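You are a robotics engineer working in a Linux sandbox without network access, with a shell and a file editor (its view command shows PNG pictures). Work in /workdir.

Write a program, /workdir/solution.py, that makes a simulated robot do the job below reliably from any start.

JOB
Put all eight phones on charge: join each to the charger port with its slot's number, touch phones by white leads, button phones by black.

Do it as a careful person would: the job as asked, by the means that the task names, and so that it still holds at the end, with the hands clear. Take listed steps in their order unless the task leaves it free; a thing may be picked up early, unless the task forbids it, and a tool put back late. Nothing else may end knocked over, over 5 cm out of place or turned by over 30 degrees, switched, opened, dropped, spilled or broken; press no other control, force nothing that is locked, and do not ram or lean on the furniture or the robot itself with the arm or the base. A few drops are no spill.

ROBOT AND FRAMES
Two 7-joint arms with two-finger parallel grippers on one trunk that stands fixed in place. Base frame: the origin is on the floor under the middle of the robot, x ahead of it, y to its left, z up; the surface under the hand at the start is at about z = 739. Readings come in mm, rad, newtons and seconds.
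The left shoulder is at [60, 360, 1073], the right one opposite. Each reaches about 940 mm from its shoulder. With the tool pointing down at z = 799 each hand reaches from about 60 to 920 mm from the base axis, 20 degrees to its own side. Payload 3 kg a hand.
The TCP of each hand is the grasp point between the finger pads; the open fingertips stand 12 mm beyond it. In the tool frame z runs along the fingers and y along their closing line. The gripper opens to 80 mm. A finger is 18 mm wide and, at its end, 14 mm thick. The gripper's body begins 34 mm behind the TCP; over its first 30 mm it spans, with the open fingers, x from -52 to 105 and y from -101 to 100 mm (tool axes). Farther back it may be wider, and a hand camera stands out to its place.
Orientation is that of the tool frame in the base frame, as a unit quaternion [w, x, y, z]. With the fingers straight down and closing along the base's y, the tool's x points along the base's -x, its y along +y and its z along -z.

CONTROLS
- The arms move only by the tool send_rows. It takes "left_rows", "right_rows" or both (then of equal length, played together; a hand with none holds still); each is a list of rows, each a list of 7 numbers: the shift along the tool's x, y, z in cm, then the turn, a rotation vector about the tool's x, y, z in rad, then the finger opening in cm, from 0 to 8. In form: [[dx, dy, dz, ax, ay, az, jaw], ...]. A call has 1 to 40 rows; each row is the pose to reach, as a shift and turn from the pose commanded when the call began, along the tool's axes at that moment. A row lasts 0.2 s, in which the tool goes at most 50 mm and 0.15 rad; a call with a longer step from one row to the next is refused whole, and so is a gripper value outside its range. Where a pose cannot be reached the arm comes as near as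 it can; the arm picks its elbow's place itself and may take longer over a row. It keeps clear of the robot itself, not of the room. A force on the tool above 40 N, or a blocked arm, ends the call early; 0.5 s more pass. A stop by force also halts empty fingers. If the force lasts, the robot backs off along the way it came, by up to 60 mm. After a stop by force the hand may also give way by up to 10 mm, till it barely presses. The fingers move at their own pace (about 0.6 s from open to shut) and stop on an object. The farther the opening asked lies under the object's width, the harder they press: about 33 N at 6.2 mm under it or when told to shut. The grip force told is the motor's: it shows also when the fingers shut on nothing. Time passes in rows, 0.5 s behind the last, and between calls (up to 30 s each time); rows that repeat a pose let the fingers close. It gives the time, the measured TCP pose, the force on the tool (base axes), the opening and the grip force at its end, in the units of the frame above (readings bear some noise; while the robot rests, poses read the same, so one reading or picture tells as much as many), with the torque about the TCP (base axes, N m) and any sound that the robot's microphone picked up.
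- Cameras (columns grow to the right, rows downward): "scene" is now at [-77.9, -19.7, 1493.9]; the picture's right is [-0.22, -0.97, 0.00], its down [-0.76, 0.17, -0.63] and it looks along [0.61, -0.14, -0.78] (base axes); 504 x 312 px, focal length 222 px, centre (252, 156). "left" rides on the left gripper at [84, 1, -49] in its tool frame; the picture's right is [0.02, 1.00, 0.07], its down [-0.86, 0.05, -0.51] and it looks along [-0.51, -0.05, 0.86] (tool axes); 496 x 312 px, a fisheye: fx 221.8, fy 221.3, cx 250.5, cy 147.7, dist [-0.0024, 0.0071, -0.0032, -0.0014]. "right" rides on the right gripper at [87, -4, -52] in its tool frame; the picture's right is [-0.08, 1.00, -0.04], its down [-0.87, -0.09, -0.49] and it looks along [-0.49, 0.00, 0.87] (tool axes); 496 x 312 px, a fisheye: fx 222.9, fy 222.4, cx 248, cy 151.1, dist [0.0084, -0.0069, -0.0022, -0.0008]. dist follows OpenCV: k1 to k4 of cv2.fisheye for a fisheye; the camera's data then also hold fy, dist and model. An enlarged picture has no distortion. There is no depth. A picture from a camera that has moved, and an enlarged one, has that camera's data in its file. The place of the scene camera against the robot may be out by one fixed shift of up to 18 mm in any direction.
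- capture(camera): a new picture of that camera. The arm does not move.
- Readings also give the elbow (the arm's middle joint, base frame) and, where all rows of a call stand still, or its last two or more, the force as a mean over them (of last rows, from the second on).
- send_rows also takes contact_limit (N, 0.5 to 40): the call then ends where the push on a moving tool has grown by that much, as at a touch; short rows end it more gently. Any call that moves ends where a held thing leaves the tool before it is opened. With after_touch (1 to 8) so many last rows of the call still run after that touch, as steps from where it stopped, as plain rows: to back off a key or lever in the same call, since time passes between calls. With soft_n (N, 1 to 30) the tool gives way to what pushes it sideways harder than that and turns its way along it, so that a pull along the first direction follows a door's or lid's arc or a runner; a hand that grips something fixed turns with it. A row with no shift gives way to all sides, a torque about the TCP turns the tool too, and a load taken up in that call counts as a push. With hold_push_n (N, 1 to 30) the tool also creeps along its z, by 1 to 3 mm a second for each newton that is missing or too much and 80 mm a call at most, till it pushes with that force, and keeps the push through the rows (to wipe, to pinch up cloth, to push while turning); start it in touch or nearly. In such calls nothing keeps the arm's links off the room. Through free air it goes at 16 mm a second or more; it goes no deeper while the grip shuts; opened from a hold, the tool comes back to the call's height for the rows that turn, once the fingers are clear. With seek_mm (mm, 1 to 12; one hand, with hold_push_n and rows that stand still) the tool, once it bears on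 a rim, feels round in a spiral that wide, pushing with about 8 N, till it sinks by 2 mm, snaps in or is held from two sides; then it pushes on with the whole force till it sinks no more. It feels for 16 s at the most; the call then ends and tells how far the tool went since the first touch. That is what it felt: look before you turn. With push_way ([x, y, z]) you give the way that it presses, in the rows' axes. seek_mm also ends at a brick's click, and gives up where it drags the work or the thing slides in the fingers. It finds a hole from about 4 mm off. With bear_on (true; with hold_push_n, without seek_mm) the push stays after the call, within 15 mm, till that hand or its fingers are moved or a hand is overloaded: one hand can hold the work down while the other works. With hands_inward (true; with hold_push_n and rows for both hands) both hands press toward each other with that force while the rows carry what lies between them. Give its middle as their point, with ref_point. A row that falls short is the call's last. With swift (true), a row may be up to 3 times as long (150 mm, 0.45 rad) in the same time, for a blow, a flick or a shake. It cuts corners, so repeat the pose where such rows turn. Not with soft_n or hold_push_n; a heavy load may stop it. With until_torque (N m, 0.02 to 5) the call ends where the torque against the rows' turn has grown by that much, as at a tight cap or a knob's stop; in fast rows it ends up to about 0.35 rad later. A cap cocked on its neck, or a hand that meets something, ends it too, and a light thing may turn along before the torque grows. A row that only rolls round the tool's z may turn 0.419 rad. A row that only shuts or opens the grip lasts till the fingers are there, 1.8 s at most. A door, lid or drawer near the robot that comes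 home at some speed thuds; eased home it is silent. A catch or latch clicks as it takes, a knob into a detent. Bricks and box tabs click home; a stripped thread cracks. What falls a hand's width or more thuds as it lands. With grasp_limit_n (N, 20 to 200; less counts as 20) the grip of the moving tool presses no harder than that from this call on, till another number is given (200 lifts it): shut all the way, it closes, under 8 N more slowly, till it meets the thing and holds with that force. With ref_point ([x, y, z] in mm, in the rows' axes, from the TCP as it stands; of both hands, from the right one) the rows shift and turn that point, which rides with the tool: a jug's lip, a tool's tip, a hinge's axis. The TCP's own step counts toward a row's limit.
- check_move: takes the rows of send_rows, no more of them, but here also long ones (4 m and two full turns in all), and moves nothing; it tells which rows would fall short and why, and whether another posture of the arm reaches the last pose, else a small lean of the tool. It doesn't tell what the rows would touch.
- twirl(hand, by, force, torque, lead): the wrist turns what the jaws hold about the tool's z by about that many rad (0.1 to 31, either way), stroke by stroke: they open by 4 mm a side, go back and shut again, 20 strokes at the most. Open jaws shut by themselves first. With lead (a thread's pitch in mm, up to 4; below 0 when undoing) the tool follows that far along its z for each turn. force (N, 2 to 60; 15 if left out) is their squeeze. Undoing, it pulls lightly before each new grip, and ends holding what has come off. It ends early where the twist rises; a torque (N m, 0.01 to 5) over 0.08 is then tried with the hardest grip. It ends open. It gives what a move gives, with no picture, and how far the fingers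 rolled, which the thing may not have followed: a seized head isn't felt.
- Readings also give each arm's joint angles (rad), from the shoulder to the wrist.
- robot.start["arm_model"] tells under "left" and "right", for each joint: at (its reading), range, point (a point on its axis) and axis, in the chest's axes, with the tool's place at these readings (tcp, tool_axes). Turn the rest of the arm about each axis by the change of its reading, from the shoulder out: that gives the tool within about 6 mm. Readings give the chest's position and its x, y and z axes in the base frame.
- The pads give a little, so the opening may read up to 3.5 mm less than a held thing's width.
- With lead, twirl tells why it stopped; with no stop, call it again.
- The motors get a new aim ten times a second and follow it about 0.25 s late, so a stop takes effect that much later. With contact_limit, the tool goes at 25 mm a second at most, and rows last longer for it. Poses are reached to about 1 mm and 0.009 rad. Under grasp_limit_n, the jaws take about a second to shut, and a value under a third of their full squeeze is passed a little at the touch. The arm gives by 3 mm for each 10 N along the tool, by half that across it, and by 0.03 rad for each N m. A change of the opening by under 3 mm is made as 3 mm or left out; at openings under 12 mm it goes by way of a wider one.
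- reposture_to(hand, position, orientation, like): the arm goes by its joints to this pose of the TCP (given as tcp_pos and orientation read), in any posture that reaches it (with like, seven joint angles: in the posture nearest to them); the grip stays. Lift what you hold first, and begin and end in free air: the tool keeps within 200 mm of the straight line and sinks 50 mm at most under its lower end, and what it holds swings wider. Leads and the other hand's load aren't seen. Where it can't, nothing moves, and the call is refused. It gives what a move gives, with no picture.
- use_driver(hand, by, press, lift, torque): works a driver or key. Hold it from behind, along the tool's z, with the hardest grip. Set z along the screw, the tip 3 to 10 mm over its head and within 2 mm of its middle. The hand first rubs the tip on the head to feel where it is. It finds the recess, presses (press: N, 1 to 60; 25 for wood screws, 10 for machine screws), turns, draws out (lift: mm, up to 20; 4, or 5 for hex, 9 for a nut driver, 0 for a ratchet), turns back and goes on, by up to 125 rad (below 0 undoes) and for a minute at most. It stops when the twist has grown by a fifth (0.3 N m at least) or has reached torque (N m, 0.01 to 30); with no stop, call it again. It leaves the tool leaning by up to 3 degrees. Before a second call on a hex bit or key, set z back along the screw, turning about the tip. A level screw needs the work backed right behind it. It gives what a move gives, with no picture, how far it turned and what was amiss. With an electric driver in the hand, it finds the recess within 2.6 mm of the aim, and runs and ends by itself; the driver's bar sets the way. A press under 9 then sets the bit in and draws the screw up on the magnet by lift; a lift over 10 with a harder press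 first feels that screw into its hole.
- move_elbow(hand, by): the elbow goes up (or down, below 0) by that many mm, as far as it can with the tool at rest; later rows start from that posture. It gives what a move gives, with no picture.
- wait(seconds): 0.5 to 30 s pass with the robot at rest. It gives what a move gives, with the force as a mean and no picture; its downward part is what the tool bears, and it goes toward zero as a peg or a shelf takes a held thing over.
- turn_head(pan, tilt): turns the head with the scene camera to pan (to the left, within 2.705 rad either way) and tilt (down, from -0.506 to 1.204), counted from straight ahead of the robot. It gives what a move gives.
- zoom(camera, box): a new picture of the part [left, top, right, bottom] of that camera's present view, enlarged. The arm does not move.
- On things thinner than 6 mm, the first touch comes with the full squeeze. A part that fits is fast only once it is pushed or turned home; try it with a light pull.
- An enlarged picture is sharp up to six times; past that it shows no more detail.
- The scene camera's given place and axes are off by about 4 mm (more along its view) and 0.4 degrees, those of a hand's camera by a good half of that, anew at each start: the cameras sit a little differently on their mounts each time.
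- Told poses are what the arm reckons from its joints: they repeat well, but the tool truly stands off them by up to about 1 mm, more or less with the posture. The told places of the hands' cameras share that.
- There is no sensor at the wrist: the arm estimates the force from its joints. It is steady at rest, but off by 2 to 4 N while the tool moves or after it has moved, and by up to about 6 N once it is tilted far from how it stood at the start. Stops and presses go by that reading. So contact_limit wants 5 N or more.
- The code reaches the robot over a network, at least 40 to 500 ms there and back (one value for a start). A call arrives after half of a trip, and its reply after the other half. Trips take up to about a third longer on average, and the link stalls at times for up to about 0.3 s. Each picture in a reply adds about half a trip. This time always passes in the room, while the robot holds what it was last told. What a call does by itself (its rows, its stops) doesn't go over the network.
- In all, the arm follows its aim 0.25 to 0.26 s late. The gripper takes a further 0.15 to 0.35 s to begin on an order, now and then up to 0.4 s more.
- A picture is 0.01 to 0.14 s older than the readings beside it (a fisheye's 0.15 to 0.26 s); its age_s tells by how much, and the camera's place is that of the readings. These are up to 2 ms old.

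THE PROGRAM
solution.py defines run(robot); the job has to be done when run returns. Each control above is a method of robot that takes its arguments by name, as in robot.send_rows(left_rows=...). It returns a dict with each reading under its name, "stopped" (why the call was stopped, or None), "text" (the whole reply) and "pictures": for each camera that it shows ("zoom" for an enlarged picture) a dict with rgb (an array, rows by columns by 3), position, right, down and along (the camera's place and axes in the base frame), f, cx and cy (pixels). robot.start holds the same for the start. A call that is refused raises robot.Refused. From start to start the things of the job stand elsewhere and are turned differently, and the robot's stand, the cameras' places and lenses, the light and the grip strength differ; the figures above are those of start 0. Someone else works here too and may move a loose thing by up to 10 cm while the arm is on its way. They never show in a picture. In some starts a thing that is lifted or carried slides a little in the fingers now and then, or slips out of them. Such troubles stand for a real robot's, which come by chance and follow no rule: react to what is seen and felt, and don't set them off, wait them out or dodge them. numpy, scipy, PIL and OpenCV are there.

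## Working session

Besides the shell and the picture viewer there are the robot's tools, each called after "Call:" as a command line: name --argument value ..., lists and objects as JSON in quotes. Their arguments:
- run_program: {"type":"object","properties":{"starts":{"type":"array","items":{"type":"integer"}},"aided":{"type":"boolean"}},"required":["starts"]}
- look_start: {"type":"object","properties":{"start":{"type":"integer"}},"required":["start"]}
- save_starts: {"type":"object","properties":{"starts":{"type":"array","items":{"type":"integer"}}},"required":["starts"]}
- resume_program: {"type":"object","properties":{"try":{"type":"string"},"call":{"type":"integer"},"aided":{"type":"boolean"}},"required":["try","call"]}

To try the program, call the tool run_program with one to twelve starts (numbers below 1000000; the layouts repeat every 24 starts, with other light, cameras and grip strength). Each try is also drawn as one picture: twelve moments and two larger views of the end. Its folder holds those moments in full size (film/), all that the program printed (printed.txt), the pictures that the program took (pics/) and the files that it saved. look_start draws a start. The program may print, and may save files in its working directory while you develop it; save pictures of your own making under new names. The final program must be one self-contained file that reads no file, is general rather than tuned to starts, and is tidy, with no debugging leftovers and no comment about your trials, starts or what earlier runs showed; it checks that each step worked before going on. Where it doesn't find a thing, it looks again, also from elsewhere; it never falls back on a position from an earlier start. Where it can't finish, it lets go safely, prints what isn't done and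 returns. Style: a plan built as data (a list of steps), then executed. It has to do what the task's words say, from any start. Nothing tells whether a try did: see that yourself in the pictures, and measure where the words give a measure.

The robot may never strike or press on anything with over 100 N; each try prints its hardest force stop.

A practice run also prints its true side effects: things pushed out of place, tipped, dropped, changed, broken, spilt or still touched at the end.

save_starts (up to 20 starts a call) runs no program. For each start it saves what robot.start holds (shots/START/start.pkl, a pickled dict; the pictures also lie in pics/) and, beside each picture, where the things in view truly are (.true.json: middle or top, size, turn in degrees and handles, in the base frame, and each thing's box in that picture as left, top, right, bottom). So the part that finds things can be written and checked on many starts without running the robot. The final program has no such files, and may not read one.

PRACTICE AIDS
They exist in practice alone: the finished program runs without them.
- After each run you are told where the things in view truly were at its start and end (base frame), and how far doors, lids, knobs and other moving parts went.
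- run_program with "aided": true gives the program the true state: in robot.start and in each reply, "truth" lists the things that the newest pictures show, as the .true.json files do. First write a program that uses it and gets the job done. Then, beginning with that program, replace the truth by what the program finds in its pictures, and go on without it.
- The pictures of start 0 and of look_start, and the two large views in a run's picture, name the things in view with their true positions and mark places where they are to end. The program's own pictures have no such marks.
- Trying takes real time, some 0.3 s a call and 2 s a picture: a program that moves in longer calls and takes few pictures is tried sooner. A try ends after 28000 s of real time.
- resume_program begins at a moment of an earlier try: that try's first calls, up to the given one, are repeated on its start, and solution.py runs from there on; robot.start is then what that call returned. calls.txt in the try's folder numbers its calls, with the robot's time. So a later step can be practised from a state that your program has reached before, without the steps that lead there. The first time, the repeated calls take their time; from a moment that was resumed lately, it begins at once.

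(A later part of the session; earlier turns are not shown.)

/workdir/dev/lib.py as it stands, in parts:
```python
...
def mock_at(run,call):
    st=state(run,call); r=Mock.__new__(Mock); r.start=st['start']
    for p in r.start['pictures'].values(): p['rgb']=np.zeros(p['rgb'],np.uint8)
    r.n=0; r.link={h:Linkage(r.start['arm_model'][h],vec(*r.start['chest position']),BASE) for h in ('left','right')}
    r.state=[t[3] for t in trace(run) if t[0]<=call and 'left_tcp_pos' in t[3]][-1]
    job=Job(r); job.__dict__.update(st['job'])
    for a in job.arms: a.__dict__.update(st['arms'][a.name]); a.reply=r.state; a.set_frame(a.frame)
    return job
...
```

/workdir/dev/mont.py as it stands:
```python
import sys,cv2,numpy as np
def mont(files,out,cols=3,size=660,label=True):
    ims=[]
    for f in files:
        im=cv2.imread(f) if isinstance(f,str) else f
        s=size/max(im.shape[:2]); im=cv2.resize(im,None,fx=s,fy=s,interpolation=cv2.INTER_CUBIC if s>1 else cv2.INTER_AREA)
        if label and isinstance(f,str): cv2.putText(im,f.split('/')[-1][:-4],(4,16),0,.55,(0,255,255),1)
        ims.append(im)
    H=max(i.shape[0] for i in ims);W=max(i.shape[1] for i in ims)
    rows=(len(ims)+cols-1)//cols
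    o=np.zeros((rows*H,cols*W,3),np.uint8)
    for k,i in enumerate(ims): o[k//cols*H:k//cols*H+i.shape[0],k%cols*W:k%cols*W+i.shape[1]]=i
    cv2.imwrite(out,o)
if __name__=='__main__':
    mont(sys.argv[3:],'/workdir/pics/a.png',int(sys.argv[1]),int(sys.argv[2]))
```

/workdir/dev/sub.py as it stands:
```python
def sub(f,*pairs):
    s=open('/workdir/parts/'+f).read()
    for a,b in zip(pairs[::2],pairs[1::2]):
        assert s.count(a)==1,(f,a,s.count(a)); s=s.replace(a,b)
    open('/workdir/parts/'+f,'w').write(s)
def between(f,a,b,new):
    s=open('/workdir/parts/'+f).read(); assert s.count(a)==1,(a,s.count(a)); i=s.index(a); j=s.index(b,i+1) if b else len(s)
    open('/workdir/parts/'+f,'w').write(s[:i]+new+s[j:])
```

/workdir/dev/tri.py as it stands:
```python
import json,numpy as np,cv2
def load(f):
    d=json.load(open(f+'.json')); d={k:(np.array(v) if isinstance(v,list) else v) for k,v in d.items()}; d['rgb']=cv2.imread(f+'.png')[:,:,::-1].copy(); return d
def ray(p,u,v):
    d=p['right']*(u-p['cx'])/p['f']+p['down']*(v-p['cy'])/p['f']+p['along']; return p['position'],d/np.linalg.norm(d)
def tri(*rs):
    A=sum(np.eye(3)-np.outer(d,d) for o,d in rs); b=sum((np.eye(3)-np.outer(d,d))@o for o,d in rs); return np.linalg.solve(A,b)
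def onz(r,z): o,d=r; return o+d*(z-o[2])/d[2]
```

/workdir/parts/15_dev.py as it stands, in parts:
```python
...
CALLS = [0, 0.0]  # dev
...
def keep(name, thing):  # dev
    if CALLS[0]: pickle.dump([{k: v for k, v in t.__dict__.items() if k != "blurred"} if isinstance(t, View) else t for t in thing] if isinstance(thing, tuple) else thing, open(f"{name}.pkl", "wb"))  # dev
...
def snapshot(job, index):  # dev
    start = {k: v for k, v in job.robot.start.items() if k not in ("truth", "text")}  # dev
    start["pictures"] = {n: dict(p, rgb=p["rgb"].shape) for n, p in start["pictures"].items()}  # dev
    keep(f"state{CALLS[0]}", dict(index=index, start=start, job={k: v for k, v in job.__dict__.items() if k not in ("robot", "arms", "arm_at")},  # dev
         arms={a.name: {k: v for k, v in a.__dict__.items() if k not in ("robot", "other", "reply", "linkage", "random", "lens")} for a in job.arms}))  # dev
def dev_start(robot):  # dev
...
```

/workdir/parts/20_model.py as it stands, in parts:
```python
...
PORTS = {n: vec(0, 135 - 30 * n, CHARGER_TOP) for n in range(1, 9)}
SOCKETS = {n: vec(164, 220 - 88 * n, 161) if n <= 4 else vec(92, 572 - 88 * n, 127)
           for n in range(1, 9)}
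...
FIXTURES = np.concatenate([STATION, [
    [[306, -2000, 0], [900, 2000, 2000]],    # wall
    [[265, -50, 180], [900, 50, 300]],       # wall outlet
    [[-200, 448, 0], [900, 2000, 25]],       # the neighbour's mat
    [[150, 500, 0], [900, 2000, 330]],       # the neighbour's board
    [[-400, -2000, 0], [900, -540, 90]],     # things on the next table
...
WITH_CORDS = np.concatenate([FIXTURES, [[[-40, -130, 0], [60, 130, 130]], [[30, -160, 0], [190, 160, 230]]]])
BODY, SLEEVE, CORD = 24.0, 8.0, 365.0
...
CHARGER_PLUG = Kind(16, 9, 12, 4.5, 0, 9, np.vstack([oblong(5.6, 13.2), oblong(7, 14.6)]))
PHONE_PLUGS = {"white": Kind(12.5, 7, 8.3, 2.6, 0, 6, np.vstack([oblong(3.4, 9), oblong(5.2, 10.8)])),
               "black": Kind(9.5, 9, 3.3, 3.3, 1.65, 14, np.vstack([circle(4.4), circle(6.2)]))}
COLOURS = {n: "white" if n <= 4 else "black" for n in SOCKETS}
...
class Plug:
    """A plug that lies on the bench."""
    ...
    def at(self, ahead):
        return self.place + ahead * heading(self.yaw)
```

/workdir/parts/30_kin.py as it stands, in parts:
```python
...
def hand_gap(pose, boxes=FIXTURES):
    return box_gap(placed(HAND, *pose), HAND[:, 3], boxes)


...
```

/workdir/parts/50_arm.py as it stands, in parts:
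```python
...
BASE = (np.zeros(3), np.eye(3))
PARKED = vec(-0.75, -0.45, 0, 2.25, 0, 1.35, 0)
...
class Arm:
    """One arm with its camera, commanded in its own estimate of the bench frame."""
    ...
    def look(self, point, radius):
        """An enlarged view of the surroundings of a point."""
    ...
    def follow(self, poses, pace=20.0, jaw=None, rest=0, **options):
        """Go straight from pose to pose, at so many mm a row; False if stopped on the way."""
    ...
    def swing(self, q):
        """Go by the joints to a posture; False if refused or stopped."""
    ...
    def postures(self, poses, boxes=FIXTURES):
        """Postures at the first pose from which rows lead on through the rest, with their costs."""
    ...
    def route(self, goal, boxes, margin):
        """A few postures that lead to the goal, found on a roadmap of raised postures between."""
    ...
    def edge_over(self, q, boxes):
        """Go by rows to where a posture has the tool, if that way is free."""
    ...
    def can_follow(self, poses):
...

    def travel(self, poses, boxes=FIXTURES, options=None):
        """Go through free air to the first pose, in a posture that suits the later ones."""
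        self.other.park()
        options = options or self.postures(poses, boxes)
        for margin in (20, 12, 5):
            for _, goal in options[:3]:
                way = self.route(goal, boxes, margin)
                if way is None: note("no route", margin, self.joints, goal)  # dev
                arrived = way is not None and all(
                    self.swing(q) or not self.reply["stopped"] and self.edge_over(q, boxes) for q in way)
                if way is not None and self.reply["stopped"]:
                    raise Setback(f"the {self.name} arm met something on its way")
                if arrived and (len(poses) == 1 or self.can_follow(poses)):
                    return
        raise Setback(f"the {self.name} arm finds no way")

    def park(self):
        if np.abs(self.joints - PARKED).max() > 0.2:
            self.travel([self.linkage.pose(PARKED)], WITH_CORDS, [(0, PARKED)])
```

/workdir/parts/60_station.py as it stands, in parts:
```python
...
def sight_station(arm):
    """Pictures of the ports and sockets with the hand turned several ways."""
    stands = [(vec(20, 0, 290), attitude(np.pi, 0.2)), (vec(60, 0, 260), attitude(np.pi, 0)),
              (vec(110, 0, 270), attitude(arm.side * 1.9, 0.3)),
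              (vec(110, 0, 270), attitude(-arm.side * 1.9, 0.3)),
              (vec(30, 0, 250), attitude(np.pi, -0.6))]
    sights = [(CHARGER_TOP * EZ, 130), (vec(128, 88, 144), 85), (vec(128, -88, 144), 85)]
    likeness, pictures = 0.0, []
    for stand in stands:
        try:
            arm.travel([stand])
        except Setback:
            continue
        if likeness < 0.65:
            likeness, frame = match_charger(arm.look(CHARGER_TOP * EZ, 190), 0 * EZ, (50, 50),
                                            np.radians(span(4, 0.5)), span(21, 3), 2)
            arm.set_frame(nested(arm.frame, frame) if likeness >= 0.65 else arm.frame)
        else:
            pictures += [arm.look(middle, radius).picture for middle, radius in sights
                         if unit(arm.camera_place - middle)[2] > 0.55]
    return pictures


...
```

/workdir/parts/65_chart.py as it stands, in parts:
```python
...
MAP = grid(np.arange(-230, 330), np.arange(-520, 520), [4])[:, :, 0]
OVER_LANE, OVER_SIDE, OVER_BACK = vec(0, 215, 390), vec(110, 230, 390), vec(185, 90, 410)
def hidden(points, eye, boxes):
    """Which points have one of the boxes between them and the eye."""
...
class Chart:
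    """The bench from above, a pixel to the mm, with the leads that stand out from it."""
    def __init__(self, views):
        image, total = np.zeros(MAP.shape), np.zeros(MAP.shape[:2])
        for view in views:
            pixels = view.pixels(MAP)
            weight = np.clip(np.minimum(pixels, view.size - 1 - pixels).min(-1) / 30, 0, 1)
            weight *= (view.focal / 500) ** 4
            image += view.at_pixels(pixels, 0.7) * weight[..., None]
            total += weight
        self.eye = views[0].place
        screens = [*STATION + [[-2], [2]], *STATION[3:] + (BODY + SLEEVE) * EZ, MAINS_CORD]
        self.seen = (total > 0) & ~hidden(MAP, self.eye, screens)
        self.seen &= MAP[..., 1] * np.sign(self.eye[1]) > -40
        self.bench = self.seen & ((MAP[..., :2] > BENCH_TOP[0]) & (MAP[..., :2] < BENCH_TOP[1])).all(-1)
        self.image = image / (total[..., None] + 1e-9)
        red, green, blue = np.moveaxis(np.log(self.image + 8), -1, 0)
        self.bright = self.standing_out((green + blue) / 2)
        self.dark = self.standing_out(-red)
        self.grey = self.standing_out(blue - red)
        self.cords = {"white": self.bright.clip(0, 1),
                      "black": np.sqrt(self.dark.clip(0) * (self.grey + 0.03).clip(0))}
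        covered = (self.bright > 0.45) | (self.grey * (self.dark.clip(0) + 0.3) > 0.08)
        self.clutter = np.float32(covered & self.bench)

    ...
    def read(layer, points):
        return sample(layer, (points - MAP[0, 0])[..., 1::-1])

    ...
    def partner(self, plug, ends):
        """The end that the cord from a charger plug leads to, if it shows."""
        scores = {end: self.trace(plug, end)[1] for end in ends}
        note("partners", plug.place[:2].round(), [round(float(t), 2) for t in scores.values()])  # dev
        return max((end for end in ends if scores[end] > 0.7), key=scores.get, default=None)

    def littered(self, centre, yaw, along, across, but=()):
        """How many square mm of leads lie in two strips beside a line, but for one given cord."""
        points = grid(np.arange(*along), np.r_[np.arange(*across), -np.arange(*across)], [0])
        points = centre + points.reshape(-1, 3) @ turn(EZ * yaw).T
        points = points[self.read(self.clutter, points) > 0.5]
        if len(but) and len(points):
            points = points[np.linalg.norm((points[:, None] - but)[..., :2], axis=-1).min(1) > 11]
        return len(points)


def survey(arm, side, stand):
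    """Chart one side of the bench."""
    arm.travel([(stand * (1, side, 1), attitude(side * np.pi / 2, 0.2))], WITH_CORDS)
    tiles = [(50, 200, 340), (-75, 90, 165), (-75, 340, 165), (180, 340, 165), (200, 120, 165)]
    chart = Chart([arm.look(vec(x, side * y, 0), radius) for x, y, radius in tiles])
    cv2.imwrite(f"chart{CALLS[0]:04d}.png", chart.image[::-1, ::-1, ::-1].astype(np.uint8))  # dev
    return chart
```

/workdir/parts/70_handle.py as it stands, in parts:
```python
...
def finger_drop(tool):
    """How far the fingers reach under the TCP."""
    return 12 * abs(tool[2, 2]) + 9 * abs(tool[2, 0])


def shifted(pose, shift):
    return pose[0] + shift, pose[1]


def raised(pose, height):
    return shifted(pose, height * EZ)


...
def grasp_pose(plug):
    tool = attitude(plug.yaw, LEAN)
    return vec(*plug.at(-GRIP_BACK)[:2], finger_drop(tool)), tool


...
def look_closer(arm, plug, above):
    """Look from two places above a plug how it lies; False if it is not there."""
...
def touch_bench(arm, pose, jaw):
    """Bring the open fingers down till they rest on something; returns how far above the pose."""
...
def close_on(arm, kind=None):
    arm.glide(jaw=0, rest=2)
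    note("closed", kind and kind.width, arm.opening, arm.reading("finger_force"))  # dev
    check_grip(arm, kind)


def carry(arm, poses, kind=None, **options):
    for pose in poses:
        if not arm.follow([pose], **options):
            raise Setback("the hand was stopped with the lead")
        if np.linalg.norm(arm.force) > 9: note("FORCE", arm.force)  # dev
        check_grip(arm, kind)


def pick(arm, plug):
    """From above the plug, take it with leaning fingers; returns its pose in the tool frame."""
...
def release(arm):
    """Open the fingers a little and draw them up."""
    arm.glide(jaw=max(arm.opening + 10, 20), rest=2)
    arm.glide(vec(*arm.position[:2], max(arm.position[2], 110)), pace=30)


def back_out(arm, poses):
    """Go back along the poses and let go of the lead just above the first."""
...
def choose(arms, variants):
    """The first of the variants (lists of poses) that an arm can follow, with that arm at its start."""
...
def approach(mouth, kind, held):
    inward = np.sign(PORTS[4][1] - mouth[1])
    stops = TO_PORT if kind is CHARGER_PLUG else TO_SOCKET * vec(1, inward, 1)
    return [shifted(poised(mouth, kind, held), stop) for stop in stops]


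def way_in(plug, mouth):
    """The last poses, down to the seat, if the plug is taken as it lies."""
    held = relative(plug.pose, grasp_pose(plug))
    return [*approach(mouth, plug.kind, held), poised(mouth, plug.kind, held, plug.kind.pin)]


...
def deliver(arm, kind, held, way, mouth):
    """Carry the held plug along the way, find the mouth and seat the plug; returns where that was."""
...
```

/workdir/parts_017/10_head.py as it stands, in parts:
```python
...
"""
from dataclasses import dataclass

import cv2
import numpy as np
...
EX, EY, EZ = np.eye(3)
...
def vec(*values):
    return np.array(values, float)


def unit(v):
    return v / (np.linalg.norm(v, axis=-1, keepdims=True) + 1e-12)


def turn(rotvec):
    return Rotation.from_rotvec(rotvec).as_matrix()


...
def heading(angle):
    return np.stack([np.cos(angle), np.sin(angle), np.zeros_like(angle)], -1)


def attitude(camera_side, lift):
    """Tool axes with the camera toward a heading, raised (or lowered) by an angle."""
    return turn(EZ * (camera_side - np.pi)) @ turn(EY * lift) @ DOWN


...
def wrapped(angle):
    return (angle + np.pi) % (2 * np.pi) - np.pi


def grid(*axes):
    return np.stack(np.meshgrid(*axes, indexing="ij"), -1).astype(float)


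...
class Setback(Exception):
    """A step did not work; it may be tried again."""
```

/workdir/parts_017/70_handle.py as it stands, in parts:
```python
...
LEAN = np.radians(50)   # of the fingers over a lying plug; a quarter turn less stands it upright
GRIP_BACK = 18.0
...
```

```bash
cd /workdir && python - <<'E'
exec(open('dev/sub.py').read())
between('50_arm.py','    def travel(',None,'''    def travel(self, poses, boxes=FIXTURES, options=None):
        """Go through free air to the first pose, in a posture that suits the later ones; False if none does."""
        self.other.park()
        for _, goal in (options or self.postures(poses, boxes))[:3]:
            for margin in (20, 20, 12, 5):
                way = self.route(goal, boxes, margin)
                if way is None:
                    note("no route", margin, self.joints, goal)  # dev
                    continue
                if all(self.swing(q) or not self.reply["stopped"] and self.edge_over(q, boxes) for q in way):
                    if len(poses) == 1 or self.can_follow(poses[1:]):
                        return True
                    break
                if self.reply["stopped"]:
                    raise Setback(f"the {self.name} arm met something on its way")
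        return False

    def park(self):
        parked = np.abs(self.joints - PARKED).max() < 0.2
        if not parked and not self.travel([self.linkage.pose(PARKED)], WITH_CORDS, [(0, PARKED)] * 2):
            raise Setback(f"the {self.name} arm finds no way back")


''')
sub('60_station.py','''        try:
            arm.travel([stand])
        except Setback:
            continue
''','''        if not arm.travel([stand]):
            continue
''')
between('65_chart.py','def survey(',None,'''def survey(arms, side, stand):
    """Chart one side of the bench, with that side's arm if it reaches the stand."""
    pose = stand * (1, side, 1), attitude(side * np.pi / 2, 0.2)
    tiles = [(50, 200, 340), (-75, 90, 165), (-75, 340, 165), (180, 340, 165), (200, 120, 165)]
    for arm in sorted(arms, key=lambda arm: arm.side != side):
        if arm.travel([pose], WITH_CORDS):
            chart = Chart([arm.look(vec(x, side * y, 0), radius) for x, y, radius in tiles])
            cv2.imwrite(f"chart{CALLS[0]:04d}.png", chart.image[::-1, ::-1, ::-1].astype(np.uint8))  # dev
            return chart
    return None


''')
open('parts/80_job.py','w').write('''# ---------------------------------------------------------------- the ways of a lead

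LANE_END = 400.0
HANGING = 435.0   # a lead held this high hangs clear of the bench
SPRING = 0.6      # by this angle the bend in a lead's middle turns its plugs off the line between them


def inward(lane):
    return -lane * np.pi / 2


def crossing(start, lane):
    """The places by which a hanging lead goes round the station to the other lane, if it has to."""
    return [vec(-115, way * lane * 190, HANGING + 25) for way in (-1, 1) if start[1] * lane < -130]


def from_hanging(far_end, entry):
    """The poses that stand a hanging lead's end on a spot in a lane and lay the lead toward the ports."""
    lane = np.sign(far_end[1])
    hang = far_end + vec(0, -75 * lane, HANGING), attitude(inward(lane), LEAN)
    middle = vec(-60, (hang[0][1] + 2 * entry[0][1]) / 3, 190), attitude(1.5 * inward(lane), LEAN / 2)
    return [hang, raised(hang, -95), middle]


def to_port(plug, port, far_end):
    """The poses that take a lying charger plug, stretch its lead out and bring it into the port."""
    grasp, last, lane = grasp_pose(plug), way_in(plug, port), np.sign(far_end[1])
    x, y, _ = grasp[0]
    above = vec(np.clip(x, -60, 150), y if x < 0 else np.sign(y) * max(abs(y), 240), 330), grasp[1]
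    corners = [(place, attitude(1.5 * inward(np.sign(place[1])), LEAN / 2)) for place in crossing(grasp[0], lane)]
    if not corners and np.cos(plug.yaw - inward(lane)) < 0:
        corners = [(vec(-115, y, HANGING + 25), attitude(np.pi, LEAN / 2))]
    return [raised(grasp, 100), grasp, raised(grasp, 50), above, *corners, *from_hanging(far_end, last[0]), *last]


def to_socket(plug, socket):
    """The poses that take a lying phone plug and bring it into the socket."""
    grasp, last = grasp_pose(plug), way_in(plug, socket)
    middle = vec(-20, (grasp[0][1] + last[0][0][1]) / 2, last[0][0][2] - 20)
    halfway = attitude(plug.yaw + wrapped(np.pi - plug.yaw) / 2, 0)
    return [raised(grasp, 100), grasp, shifted(grasp, 60 * EZ - 15 * heading(plug.yaw)), (middle, halfway), *last]


def plug_in(arm, kind, held, poses, mouth):
    """Bring the held plug along the poses and seat it; if that fails, put it down again."""
    way = poses[1:-4]
    try:
        return deliver(arm, kind, held, way[1:], mouth)
    except Setback:
        last = approach(mouth, kind, held)
        if kind is CHARGER_PLUG and np.linalg.norm(arm.position - mouth) < 150:
            for x, lift in ((-90, LEAN), (-90, LEAN / 2), (-60, LEAN), (-60, LEAN / 2)):
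                refuge = vec(x, way[-1][0][1], 28), attitude(inward(np.sign(way[-2][0][1])), lift)
                if hand_gap(refuge) > 5 and arm.can_follow([*last[::-1], way[-1], refuge]):
                    way = [refuge, way[-1]]
                    break
        back_out(arm, way + last)
        raise


# ---------------------------------------------------------------- moving a lead on the bench

@dataclass
class Hold:
    """A place to take a lead, so far behind a plug; yaw is the way toward that plug's tip."""
    behind: float
    centre: np.ndarray
    yaw: float
    flip: float
    lift: float
    litter: float

    def tool(self, turned, lift):
        return attitude(self.yaw + self.flip + turned, lift)

    def pose(self, centre, turned=0.0):
        tool = self.tool(turned, self.lift)
        return vec(*(centre - 5 * tool[:, 2])[:2], finger_drop(tool)), tool


def holds_on(chart, plug, cord, random):
    """The places where the hand has room to take the lead, the likeliest first."""
    half, cord = plug.kind.width / 2, cord[4:]
    litter = chart.littered(plug.at(-11), plug.yaw, (-10, 11), (half + 3.5, half + 19))
    holds = [Hold(0, plug.at(-11), plug.yaw, flip, lift, litter)
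             for lift in (0, 0.4, LEAN, -0.35) for flip in (0, np.pi)]
    for i in range(4, 60, 3):
        yaw = np.arctan2(*(cord[i - 2] - cord[i + 2])[1::-1])
        if chart.read(chart.clutter, cord[i - 2:i + 3]).min() > 0.5:
            for skew in (0, 0.5, -0.5):
                litter = chart.littered(cord[i], yaw + skew, (-10, 11), (6 + 10 * abs(skew), 26))
                holds += [Hold(21 + 4 * i, cord[i], yaw + skew, flip, lift, litter)
                          for flip in (0, np.pi) for lift in (0, 0.3, -0.3)[:1 if skew else 3] if litter < 10]
    roomy = [hold for hold in holds if hand_gap(hold.pose(hold.centre)) > 5]
    return sorted(roomy, key=lambda hold: hold.behind + min(hold.litter, 40) + 20 * abs(hold.lift)
                  + random.uniform(0, 15))


def crowding(chart, cord, spot):
    """How much of other leads lies around a spot."""
    return chart.littered(spot, np.pi / 2, (-25, 26), (0.5, 36), cord)


def lane_spots(xs, ys, lane):
    return grid(xs, lane * np.array(ys), [0]).reshape(-1, 3)


def laid_end(kind, spot):
    return Plug(kind, "", spot + kind.thick / 2 * EZ, np.sign(spot[1]) * np.pi / 2)


def end_spots(lane, ys):
    """Spots where leaning fingers have room for a phone plug that points outward."""
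    return [spot for spot in lane_spots(np.arange(-120, 1, 15), ys, lane)
            if spot[0] < -115 or hand_gap(grasp_pose(laid_end(CHARGER_PLUG, spot))) > 20]


def laid_plug(spot, lane, curl):
    """How a charger plug comes to lie that is put down on a spot; curl is the side its lead bends to."""
    yaw = curl * SPRING + inward(lane)
    return Plug(CHARGER_PLUG, "", spot + 15 * heading(yaw) + CHARGER_PLUG.thick / 2 * EZ, yaw)


def laying_out(hold, far_end, spot):
    """Ways to lift a lead clear and lay it along a lane, the held end toward the charger."""
    start, height, lane = hold.pose(hold.centre), HANGING - min(hold.behind, 160), np.sign(far_end[1])
    x, y, _ = start[0]
    above = vec(np.clip(x, -60, 180), y if x < -40 else np.sign(y) * max(abs(y), 280), height)
    hang, corners = far_end + vec(0, -70 * lane, height), crossing(above, lane)
    behind_rack = x > 150 and abs(y) < 280
    least = wrapped(inward(lane) - hold.yaw)
    for tilt in (0, 0.35, 0.7):
        for turned in (least, least - np.copysign(2 * np.pi, least))[:1 + (abs(least) > 2)]:
            tools = [turn(EX * lane * tilt) @ hold.tool(share * turned, 0) for share in (0, 0.5, 1)]
            end = hold.pose(spot + lane * min(hold.behind, 60) * EY, turned)
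            yield [raised(start, 110), start, raised(start, 200 if behind_rack else 50),
                   (above, hold.tool(0, 0)), *[(corner, tools[0]) for corner in corners],
                   (((corners or [above])[-1] + hang) / 2, tools[1]), (hang, tools[2]),
                   (hang - 75 * EZ, tools[2]), raised(end, 50), end]


def shifting(hold, spot):
    """Ways to lay the free end of a plugged lead on a spot in a lane, pointing outward."""
    start = hold.pose(hold.centre)
    turned = wrapped(np.sign(spot[1]) * np.pi / 2 - hold.yaw)
    end = hold.pose(spot - np.sign(spot[1]) * hold.behind * EY, turned)
    yield [raised(start, 110), start, raised(start, 60),
           ((start[0] + end[0]) / 2 + 70 * EZ, hold.tool(turned / 2, hold.lift)), raised(end, 50), end]


def move_lead(arms, plug, holds, ways):
    """Take the lead at the first hold that an arm can manage, and put it down another way."""
    for hold in holds[:50]:
        able = [arm for arm in arms if arm.postures([hold.pose(hold.centre)])]
        arm, poses = choose(able, ways(hold) if able else [])
        if arm:
            break
    else:
        raise Setback("no hand has room to take the lead")
    note("move_lead", arm.name, plug.colour, plug.kind.width, plug.place, np.degrees(plug.yaw), "hold", hold.behind, hold.lift, hold.litter, "to", poses[-1][0])  # dev
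    try:
        if hold.behind == 0 and look_closer(arm, plug, raised(poses[1], 60)):
            hold.centre, hold.yaw = plug.at(-11), plug.yaw
        grasp = hold.pose(hold.centre)
        floor = touch_bench(arm, grasp, 20 if hold.behind else plug.kind.width + 9)
        rise = max(floor + 0.7, 4.5 if hold.litter >= 10 else -9)
        arm.follow([raised(grasp, rise)])
        close_on(arm)
        carry(arm, [*poses[2:-1], raised(poses[-1], 14)], pace=25)
    except Setback:
        back_out(arm, poses[1:-1])
        raise
    arm.follow([raised(poses[-1], rise + 2)], pace=5)
    release(arm)


# ---------------------------------------------------------------- the job

class Job:
    def __init__(self, robot):
        self.robot = robot
        self.arms = left, right = Arm(robot, "left"), Arm(robot, "right")
        left.other, right.other = right, left
        self.arm_at = {1: left, -1: right}
        self.random = np.random.default_rng(0)
        self.in_port = {}      # port number: the spot to which its lead's end was laid
        self.in_phone = set()
        self.tried = []        # the spots used for the present lead
        self.other_ends = []   # where the other leads' phone plugs lay when the present lead was taken
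        self.efforts = {}

    def clear_view(self):
        for arm in self.arms:
            if not arm.swing(PARKED):
                raise Setback(f"the {arm.name} arm can't be parked")

    def find_station(self):
        find_station(self.robot, self.arms)

    def calibrate(self, side):
        calibrate(self.arm_at[side])

    def charts(self, colour, sides, stands):
        """Charts from one stand after another, with their charger plugs and phone plugs."""
        for side in sides:
            for stand in stands:
                chart = survey(self.arms, side, stand)
                if chart:
                    plugs = chart.plugs(colour)
                    note("plugs", [(p.kind.width, *p.place[:2].round().astype(int).tolist(), round(np.degrees(p.yaw)), round(float(p.likeness), 2)) for p in plugs])  # dev
                    yield (chart, [plug for plug in plugs if plug.kind is CHARGER_PLUG],
                           [plug for plug in plugs if plug.kind is not CHARGER_PLUG])

    def lane_chart(self, colour, lane):
        for chart, _, ends in self.charts(colour, [lane], [OVER_LANE, OVER_SIDE]):
            return chart, ends
        raise Setback("no hand can look at the lane")

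    def effort(self, poses):
        key = np.round([place for place, _ in poses]).tobytes()
        if key not in self.efforts:
            self.efforts[key] = min(arm.effort(poses) for arm in self.arms)
        return self.efforts[key]

    def wear(self, spot):
        """How often spots near this one have been tried in vain."""
        return sum(max(0, 1 - np.linalg.norm(spot - earlier) / 60) for earlier in self.tried)

    def good_ends(self, number, lane, chart, cord, others=()):
        """Spots in a lane from which a phone plug can be taken to its phone, the best first."""
        kind, port = PHONE_PLUGS[COLOURS[number]], PORTS[number]
        ys = np.unique(np.clip(lane * port[1] + vec(315, 290, 265), 245, LANE_END))

        def cost(spot):
            confusion = sum(np.linalg.norm(spot - other) < 55 for other in others)
            return (np.linalg.norm((spot - vec(-55, lane * ys.max(), 0)) / (100, 200, 1)) + confusion
                    + crowding(chart, cord, spot - 15 * lane * EY) / 170 + self.wear(spot))

        return (spot for spot in sorted(end_spots(lane, ys), key=cost)
                if self.effort(to_socket(laid_end(kind, spot), SOCKETS[number])) < 1)

    def loose_plugs(self, colour, side):
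        """A chart with plugs of loose leads, charger plugs if any show, and with all its phone plugs."""
        stands = [OVER_SIDE if colour == "white" and not self.tried else OVER_LANE, OVER_BACK]
        seen = []
        for chart, chargers, ends in self.charts(colour, (side, -side), stands):
            plain = [plug for plug in chargers if plug.likeness > 0.82]
            if plain:
                return chart, sorted(plain, key=lambda plug: abs(plug.place[0] + 40) + 2 * chart.beside(plug)), ends
            seen += [(chart, [plug], ends) for plug in chargers + ends]
        if not seen:
            raise Setback(f"no loose {colour} lead is to be seen")
        return max(seen, key=lambda sighting: sighting[1][0].likeness + self.random.uniform(0, 0.05))

    def take_to_port(self, number, chart, plug, ends):
        """Plug in a lead as it lies; False if no arm can."""
        port, cord, own_end = PORTS[number], chart.cord(plug), chart.partner(plug, ends)
        self.other_ends = [end.place for end in ends if end is not own_end]
        for lane in (chart.side, -chart.side):
            samples = lane_spots([-90, -30], [min(lane * port[1] + 300, LANE_END)], lane)
            if all(self.effort(to_port(plug, port, spot)) > 2 for spot in samples):
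                continue
            if lane != chart.side:
                chart, ends = self.lane_chart(plug.colour, lane)
                self.other_ends += [end.place for end in ends]
            for far_end in islice(self.good_ends(number, lane, chart, cord, self.other_ends), 6):
                arm, poses = choose(self.arms, [to_port(plug, port, far_end)])
                if not arm:
                    continue
                note("take", arm.name, plug.place, np.degrees(plug.yaw), "far end", far_end)  # dev
                if not look_closer(arm, plug, raised(poses[1], 60)):
                    raise Setback("the plug is not where it was")
                if abs(plug.roll) > 0.25 or not -0.14 < plug.pitch < 0.3:
                    return False
                self.tried.append(far_end)
                self.mouth = plug_in(arm, CHARGER_PLUG, pick(arm, plug), poses, port)
                self.in_port[number] = far_end
                return True
        return False

    def lay_ready(self, number, chart, plug):
        """Lay a lead along its lane so that its plug can be taken to the port."""
        cord, port, lane = chart.cord(plug), PORTS[number], chart.side
        curl = 1 if (cord[-1] - plug.place) @ heading(plug.yaw + np.pi / 2) > 0 else -1
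        spots = [*lane_spots([-95, -65, -35], [140, 190], lane), *lane_spots([0, 40], [215], lane),
                 *lane_spots([-85, -115], [80, 20, -40], lane)]
        offers = []
        for spot in sorted(spots, key=lambda spot: abs(lane * spot[1] - 170) / 200 + self.wear(spot)
                           + crowding(chart, cord, spot) / 200):
            laid = laid_plug(spot, lane, curl)
            if hand_gap(grasp_pose(laid)) > 12:
                far_ends = [vec(-45, way * min(way * port[1] + 300, LANE_END), 0) for way in (lane, -lane)]
                effort = min(self.effort(to_port(laid, port, far_end)) for far_end in far_ends)
                offers.append((effort + 0.05 * len(offers), spot))
                if min(cost for cost, _ in offers) < 0.3 + 0.05 * len(offers):
                    break
        spot = min(offers, key=lambda offer: offer[0])[1]
        note("lay_ready", curl, [(round(float(c), 1), *s[:2].astype(int).tolist()) for c, s in offers])  # dev
        self.tried.append(spot)
        far_end = vec(np.clip(spot[0], -80, 0), lane * min(lane * spot[1] + 280, LANE_END), 0)
        move_lead(self.arms, plug, holds_on(chart, plug, cord, self.random),
                  lambda hold: laying_out(hold, far_end, spot))

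    def plug_charger(self, number, side):
        for _ in range(4):
            chart, plugs, ends = self.loose_plugs(COLOURS[number], side)
            for plug in plugs:
                note("takeable?", plug.kind.width, plug.place, np.degrees(plug.yaw), "litter", chart.beside(plug))  # dev
                if plug.kind is CHARGER_PLUG and chart.beside(plug) < 10 and self.take_to_port(number, chart, plug, ends):
                    return
            self.lay_ready(number, chart, plugs[0])
            side = chart.side
        raise Setback(f"no {COLOURS[number]} lead could be laid ready")

    def free_end(self, number):
        """A chart with the phone plug of the lead in that port, if it lies on the bench."""
        port, expected = PORTS[number], self.in_port[number]
        lane = np.sign(expected[1])
        for chart, chargers, ends in self.charts(COLOURS[number], (lane, -lane), [OVER_LANE, OVER_SIDE]):
            taken = [chart.partner(plug, ends) for plug in chargers]
            free = [end for end in ends if end not in taken and np.linalg.norm(end.place - port) < CORD + 30
                    and all(np.linalg.norm(end.place - place) > 12 for place in self.other_ends)]
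            merits = {end: end.likeness + 0.06 * unit(end.place - port) @ heading(end.yaw)
                      - np.linalg.norm(end.place - expected) / 3000 for end in free}
            if free and max(merits.values()) > 0.78:
                return chart, max(free, key=merits.get)
        return None, None

    def take_to_phone(self, number, plug):
        """Plug in the lead's free end as it lies; False if no arm can."""
        arm, poses = choose(self.arms, [to_socket(plug, SOCKETS[number])])
        if not arm:
            return False
        if not look_closer(arm, plug, raised(poses[1], 60)):
            raise Setback("the plug is not where it was")
        if abs(plug.roll) > 0.62 and not plug.kind.pin_round or not -0.14 < plug.pitch < 0.35:
            return False
        plug_in(arm, plug.kind, pick(arm, plug), poses, arm.sockets[number])
        self.in_phone.add(number)
        return True

    def shift_end(self, number, chart, plug):
        """Put the free end of a plugged lead where leaning fingers can take it."""
        cord = chart.cord(plug)
        for spot in islice(self.good_ends(number, chart.side, chart, cord[:40], self.other_ends), 1):
            self.tried.append(spot)
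            move_lead(self.arms, plug, holds_on(chart, plug, cord, self.random), lambda hold: shifting(hold, spot))
            self.in_port[number] = spot

    def plug_phone(self, number):
        for _ in range(4):
            chart, plug = self.free_end(number)
            if not plug:
                break
            note("takeable?", plug.kind.width, plug.place, np.degrees(plug.yaw), "litter", chart.beside(plug), "off", plug.place - self.in_port[number])  # dev
            if chart.beside(plug) < 10 and self.take_to_phone(number, plug):
                return
            self.shift_end(number, chart, plug)
        raise Setback("the lead's free end could not be taken")

    def connect(self, number, side):
        if number not in self.in_port:
            self.plug_charger(number, side)
            snapshot(self, self.index)  # dev
        self.plug_phone(number)
        self.tried = []

    def inspect(self):
        for arm in self.arms:
            for stand in ((vec(0, arm.side * 60, 330), attitude(np.pi, -0.15)), (vec(-90, arm.side * 60, 270), attitude(np.pi, -0.45))):
                if arm.travel([stand], WITH_CORDS):
                    keep(f"inspect{CALLS[0]}", tuple(arm.look(middle, radius) for middle, radius in [(vec(0, 0, 40), 130), (vec(128, 88, 160), 95), (vec(128, -88, 160), 95)]))  # dev

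    def withdraw(self):
        for arm in self.arms:
            arm.park()
        self.robot.zoom(camera="scene", box=[190, 90, 314, 190])  # dev


PLAN = [("clear_view",), ("find_station",), ("calibrate", 1), ("calibrate", -1),
        ("connect", 8, -1), ("connect", 7, -1), ("connect", 6, 1), ("connect", 5, 1),
        ("connect", 4, -1), ("connect", 3, -1), ("connect", 2, 1), ("connect", 1, 1),
        ("inspect",), ("withdraw",)]
TRIES = 3


def run(robot):
    robot, job, first = dev_start(robot)  # dev
    for job.index, (name, *arguments) in list(enumerate(PLAN))[first:]:
        for attempt in range(TRIES):
            note("STEP", name, *arguments)  # dev
            snapshot(job, job.index)  # dev
            try:
                getattr(job, name)(*arguments)
                break
            except Setback as setback:
                note("SETBACK", setback)  # dev
                for arm in job.arms:
                    if arm.frame is not BASE and arm.position[2] < 100:
                        release(arm)
        else:
            print("Not done:", name, *arguments)
            return job.withdraw()
''')
sub('10_head.py','from dataclasses import dataclass\n','from dataclasses import dataclass\nfrom itertools import islice\n')
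sub('65_chart.py','''        self.eye = views[0].place
''','''        eye = views[0].place
        self.side = int(np.sign(eye[1]))
''','hidden(MAP, self.eye, screens)','hidden(MAP, eye, screens)','MAP[..., 1] * np.sign(self.eye[1]) > -40','MAP[..., 1] * self.side > np.where(MAP[..., 0] < -30, -110, -40)',
'''        return len(points)
''','''        return len(points)

    def beside(self, plug):
        """How many square mm of leads lie where leaning fingers would take the plug."""
        half = plug.kind.width / 2
        return self.littered(plug.at(-GRIP_BACK), plug.yaw, (-5, 12), (half + 3.5, half + 19))
''')
E
cat > /tmp/t2.py <<'E'
exec(open('/workdir/dev/lib.py').read())
note=lambda *a:None
PLUGS=pickle.load(open('/workdir/dev/plugs.pkl','rb'))
def job_of(s): 
    j=mock_at(f'017_start{s}',30 if s else 28)
    j=mock_at(f'017_start{s}',40)
    for a in j.arms: a.swing(PARKED)
    return j
print(PLUGS[1])
E
python /tmp/t2.py
```

```text
[('black', False, array([ -22.71, -235.59,    4.75]), np.float64(1.8849555921538759)), ('black', True, array([-104.42, -113.01,    4.5 ]), np.float64(1.6057029118347832)), ('black', False, array([ -61.25, -112.  ,    4.75]), np.float64(1.5707963267948966)), ('black', True, array([ -63.12, -243.93,    4.5 ]), np.float64(2.0245819323134224)), ('white', False, array([  77.75, -215.  ,    4.  ]), np.float64(1.5707963267948966)), ('white', False, array([ 223.62, -215.01,    4.  ]), np.float64(1.6057029118347832)), ('white', True, array([ 181.62, -218.01,    4.5 ]), np.float64(1.6057029118347832)), ('white', True, array([  35. , -215. ,    4.5]), np.float64(1.5707963267948966)), ('black', True, array([-54.29, 213.24,   4.5 ]), np.float64(-1.7802358370342162)), ('black', True, array([-151.91,  146.17,    4.5 ]), np.float64(-1.7453292519943295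)), ('black', False, array([-12.67, 205.12,   4.75]), np.float64(-1.710422666954443)), ('black', False, array([-109.81,  139.13,    4.75]), np.float64(-1.710422666954443)), ('white', True, array([ 36.4 , 179.54,   4.5 ]), np.float64(-1.2566370614359172)), ('white', True, array([228.6 , 158.12,   4.5 ]), np.float64(-1.0821041362364843)), ('white', False, array([266.16, 177.29,   4.  ]), np.float64(-1.0821041362364843)), ('white', False, array([ 78.75, 216.74,   4.  ]), np.float64(-1.2915436464758039))]
```

```bash
cd /workdir && cat > dev/plan.py <<'E'
exec(open('/workdir/dev/lib.py').read())
note=lambda *a:None
PLUGS=pickle.load(open('/workdir/dev/plugs.pkl','rb'))
def job_of(s): 
    j=mock_at(f'017_start{s}',40); j.in_port={}
    for a in j.arms: a.swing(PARKED)
    return j
def leads(s):
    out=[]
    for col,side,ns in (('black',-1,(8,7)),('black',1,(6,5)),('white',-1,(4,3)),('white',1,(2,1))):
        ps=sorted([Plug(CHARGER_PLUG,c,p,y) for c,k,p,y in PLUGS[s] if k and c==col and p[1]*side>0],key=lambda p:abs(p.place[0]+40))
        out+=[(n,side,p) for n,p in zip(ns,ps)]
    return out
def ef(j,poses): return ''.join('-' if e>8 else str(min(9,int(e*10))) for e in (a.effort(poses) for a in j.arms))
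E
cat > /tmp/t2.py <<'E'
exec(open('/workdir/dev/plan.py').read())
for s in map(int,sys.argv[1:]):
    j=job_of(s); t=time.time(); o=[]
    for n,side,p in leads(s):
        port=PORTS[n]; E=lambda lane,x:vec(x,lane*min(lane*port[1]+315,400),0)
        o.append(f"  {n} ({p.place[0]:4.0f},{p.place[1]:4.0f},{np.degrees(p.yaw):4.0f}) own "+' '.join(ef(j,to_port(p,port,E(side,x))) for x in (-90,-30))+' cross '+ef(j,to_port(p,port,E(-side,-45)))+' | phone '+' '.join(ef(j,to_socket(laid_end(PHONE_PLUGS[COLOURS[n]],E(side,x)),SOCKETS[n])) for x in (-105,-60,-15)))
    print(s,j.arms[0].frame[0].round(),round(time.time()-t),'s\n'+'\n'.join(o),flush=True)
E
export OMP_NUM_THREADS=1; (python /tmp/t2.py 1 2 3 4 5 > /tmp/o1 2>&1 &  python /tmp/t2.py 6 7 8 9 10 11 >/tmp/o2 2>&1; wait); cat /tmp/o1 /tmp/o2
```

```text
1 [ 452. -284.  745.] 32 s
  8 ( -63,-244, 116) own -5 -5 cross -5 | phone -1 -1 -1
  7 (-104,-113,  92) own -6 -6 cross -6 | phone -2 -1 -1
  6 ( -54, 213,-102) own -6 -6 cross -6 | phone 02 01 --
  5 (-152, 146,-100) own -5 -5 cross -5 | phone 01 01 01
  4 (  35,-215,  90) own -5 -5 cross -5 | phone -2 -1 -0
  3 ( 182,-218,  92) own -4 -4 cross -4 | phone -4 -1 --
  2 (  36, 180, -72) own -- -3 cross -3 | phone 01 00 00
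  1 ( 229, 158, -62) own -- -- cross -- | phone 01 00 00
2 [462.   4. 743.] 29 s
  8 ( -75,-300,  92) own -1 -1 cross -- | phone 01 11 10
  7 (-112,-198,  98) own -1 -1 cross -- | phone 01 01 00
  6 ( -54, 193, -84) own -- -- cross -- | phone 00 00 --
  5 (-138, 201, -92) own -- -- cross -- | phone 10 10 10
  4 (  33,-208,  78) own -0 -0 cross -- | phone 00 00 00
  3 ( 230, -87, 114) own -- -- cross -- | phone 00 00 --
  2 (  26, 247,-106) own 3- 3- cross -- | phone 2- 10 10
  1 ( 139, 246,-110) own 5- 5- cross -- | phone 2- 10 10
3 [505. -77. 739.] 31 s
  8 ( -65,-215, 118) own -1 -1 cross -1 | phone 22 -1 -1
  7 (-129,-109,  70) own -9 -9 cross -- | phone 12 61 -1
  6 ( -30, 245, -86) own 0- 0- cross -- | phone 00 00 --
  5 (-114, 114, -80) own 1- 0- cross -4 | phone 00 00 00
  4 (  44,-252,  96) own -1 -0 cross -- | phone 01 00 00
  3 ( 214,-192, 106) own -- -- cross -- | phone 01 00 --
  2 (  31, 179, -86) own 1- 0- cross -- | phone 00 00 00
  1 ( 107, 245,-112) own 0- 0- cross -- | phone 00 00 00
4 [ 531. -163.  748.] 31 s
  8 ( -94,-164,  68) own -3 -3 cross -3 | phone -1 -0 -0
  7 (-106,-297,  88) own -1 -1 cross -1 | phone -1 -1 -0
  6 ( -25, 195, -84) own 01 01 cross -1 | phone 00 00 --
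  5 (-135, 216, -86) own 04 0- cross -9 | phone 00 00 00
  4 (  27,-191,  82) own -0 -0 cross -- | phone -1 -0 -0
  2 (  52, 267, -82) own 0- 0- cross -- | phone 00 00 00
  1 ( 190, 243, -72) own 0- 0- cross -- | phone 00 00 00
5 [ 427. -154.  739.] 25 s
  8 (-109,-300,  94) own -- -- cross -- | phone -- -7 -4
  7 (-122,-194, 114) own -- -- cross -- | phone -- -6 -4
  6 ( -27, 265, -68) own 2- 2- cross -- | phone 01 01 --
  5 (-119, 148, -92) own 19 19 cross -- | phone 01 01 00
  4 (  39,-264,  88) own -9 -7 cross -- | phone 4- 15 12
  3 ( 188,-209, 100) own -- -- cross -- | phone 26 03 --
  2 (  22, 213, -92) own 1- 1- cross -2 | phone 01 00 00
6 [470. -76. 749.] 26 s
  8 (-108,-111,  84) own -- -- cross -- | phone 15 42 -1
  7 (-142,-228,  80) own -- -- cross -- | phone 14 22 -1
  6 ( -51, 249,-100) own 1- 0- cross -- | phone 00 00 --
  5 ( -94, 151, -96) own 1- 1- cross -4 | phone 00 00 00
  4 (  33,-231,  98) own -1 -0 cross -- | phone 01 01 00
  3 ( 237,-230,  92) own -- -- cross -- | phone 01 00 --
  2 (  34, 231, -96) own 1- 0- cross -- | phone 10 00 00
7 [ 444. -111.  734.] 30 s
  8 (-108,-202,  98) own -- -- cross -- | phone 4- -5 -3
  7 (-120,-116, 122) own -- -- cross -- | phone -- 83 -3
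  6 (-106,  92, -86) own 19 09 cross -9 | phone 01 00 --
  5 (-126, 287, -98) own 2- 2- cross -- | phone 00 00 00
  4 (  30,-183,  92) own -4 -4 cross -- | phone 14 01 01
  3 ( 106,-265, 100) own -3 -1 cross -- | phone 02 01 --
  2 (  35, 244, -94) own 1- 0- cross -- | phone 00 00 00
  1 ( 166, 243, -82) own 1- 0- cross -- | phone 00 00 00
8 [463. -42. 746.] 30 s
  8 (-110, -79,  84) own -- -- cross 2- | phone 14 11 31
  7 (-152,-224, 110) own -3 -3 cross -- | phone 03 11 21
  6 ( -87, 195, -74) own -- -- cross -- | phone 00 00 --
  5 (-137, 114, -62) own -- -- cross -- | phone 10 00 00
  4 (  29,-213, 104) own -1 -0 cross -- | phone 01 00 00
  3 ( 223,-117, 128) own -- -- cross -- | phone 01 00 --
  2 (  25, 193, -98) own 1- 0- cross -- | phone 10 00 00
  1 ( 177, 244,-122) own -- -- cross -- | phone 10 00 00
9 [482. -79. 745.] 33 s
  8 ( -79,-188,  68) own -2 -2 cross -- | phone -1 -1 -0
  7 (-119, -69,  78) own -4 -4 cross -9 | phone -1 -1 -0
  6 ( -85, 162, -86) own 24 24 cross -9 | phone 00 00 --
  5 (-150, 103, -90) own 24 1- cross -9 | phone 00 00 00
  4 (  36,-209,  76) own -0 -0 cross -- | phone 01 10 00
  3 ( 215,-239, 112) own -- -- cross -- | phone 01 00 --
  2 (  38, 191, -92) own 3- 1- cross -- | phone 10 00 00
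  1 ( 174, 237, -98) own 2- 1- cross -- | phone 10 00 00
10 [481. -52. 737.] 30 s
  8 ( -52,-188, 106) own -1 -1 cross -- | phone 12 41 -1
  7 (-138,-273, 102) own -1 -2 cross -- | phone 12 21 -1
  6 (-100, 127, -84) own 2- 2- cross -7 | phone 00 00 --
  5 (-145, 237,-102) own 3- 3- cross -- | phone 00 00 00
  4 (  62,-236,  92) own -1 -0 cross -- | phone 01 00 00
  3 ( 129,-213,  86) own -1 -0 cross -- | phone 01 00 --
  2 (  25, 238, -94) own 1- 0- cross -- | phone 10 00 00
  1 ( 230, 103,-118) own -- -- cross -- | phone 10 00 00
11 [532. -70. 740.] 30 s
  8 ( -95,-156,  88) own -1 -1 cross -1 | phone -0 -0 -0
  7 (-142,-263, 124) own -1 -1 cross -1 | phone -1 -0 -0
  6 ( -55, 187, -88) own 13 0- cross -6 | phone 00 00 --
  5 (-153, 151,-104) own 1- 1- cross -7 | phone 00 00 00
  4 (  27,-258,  96) own -0 -0 cross -- | phone 00 10 10
  3 ( 195,-234,  68) own -0 -0 cross -- | phone 00 00 --
  2 (  25, 230, -92) own 1- 0- cross -- | phone 00 00 00
  1 ( 222, 238,-120) own -- -- cross -- | phone 00 00 00
```

```bash
cd /workdir && cat > /tmp/t2.py <<'E'
exec(open('/workdir/dev/plan.py').read())
P0=Plug(CHARGER_PLUG,'',vec(-100,0,4.5),np.pi)
for s in map(int,sys.argv[1:]):
    j=job_of(s); t=time.time(); o=[]
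    for n in (8,7,6,5,3,2,1):
        port=PORTS[n]; E=lambda lane,x:vec(x,lane*min(lane*port[1]+315,400),0); last=way_in(P0,port)
        o.append(f"{n}:"+ef(j,last)+' L'+ef(j,from_hanging(E(1,-45),last[0])+last)+' R'+ef(j,from_hanging(E(-1,-45),last[0])+last))
    c=[(place, attitude(1.5 * inward(np.sign(place[1])), LEAN / 2)) for place in crossing(vec(0,200,0), -1)]
    print(s,j.arms[0].frame[0].round(),' | '.join(o),' corners',ef(j,c[:1]),ef(j,c[1:]),ef(j,c),flush=True)
E
export OMP_NUM_THREADS=1; (python /tmp/t2.py 1 2 5 > /tmp/o1 2>&1 &  python /tmp/t2.py 6 7 8 >/tmp/o2 2>&1; wait); cat /tmp/o1 /tmp/o2; python - <<'E'
import pickle,glob,json,numpy as np
for f in sorted(glob.glob('/workdir/shots/*'),key=lambda f:int(f.split('/')[-1])): print(f.split('/')[-1],end=' ')
print(); print(np.round(pickle.load(open('/workdir/shots/1/start.pkl','rb'))['arm_model']['right']['range'],2).tolist())
E
```

```text
1 [ 452. -284.  745.] 8:-5 L-5 R-5 | 7:-6 L-6 R-6 | 6:-6 L-6 R-6 | 5:-5 L-5 R-5 | 3:-4 L-4 R-4 | 2:-3 L-- R-3 | 1:02 L0- R--  corners 00 -0 -0
2 [462.   4. 743.] 8:01 L14 R-- | 7:01 L1- R-8 | 6:00 L1- R-0 | 5:00 L2- R-0 | 3:00 L1- R-1 | 2:10 L1- R-0 | 1:10 L5- R-0  corners 00 -0 -0
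5 [ 427. -154.  739.] 8:-5 L-- R-- | 7:-3 L-- R-- | 6:02 L0- R-6 | 5:01 L09 R-- | 3:02 L0- R-5 | 2:01 L0- R-2 | 1:00 L1- R-2  corners 00 -0 -0
6 [470. -76. 749.] 8:01 L01 R-1 | 7:01 L01 R-1 | 6:01 L0- R-1 | 5:00 L0- R-0 | 3:00 L0- R-1 | 2:00 L1- R-1 | 1:00 L3- R-1  corners 00 -0 -0
7 [ 444. -111.  734.] 8:03 L0- R-- | 7:02 L09 R-- | 6:01 L09 R-9 | 5:01 L0- R-7 | 3:00 L1- R-1 | 2:00 L0- R-2 | 1:00 L0- R-2  corners 00 -0 -0
8 [463. -42. 746.] 8:01 L06 R-1 | 7:01 L0- R-9 | 6:00 L0- R-0 | 5:00 L1- R-0 | 3:00 L1- R-2 | 2:00 L0- R-0 | 1:00 L4- R-0  corners 00 -0 -0
0 1 2 3 4 5 6 7 8 9 10 11 12 13 
[[-2.86, 2.86], [-1.73, 1.73], [-2.86, 2.86], [0.1, 3.04], [-2.86, 2.86], [-0.58, 3.12], [-3.65, 2.08]]
```

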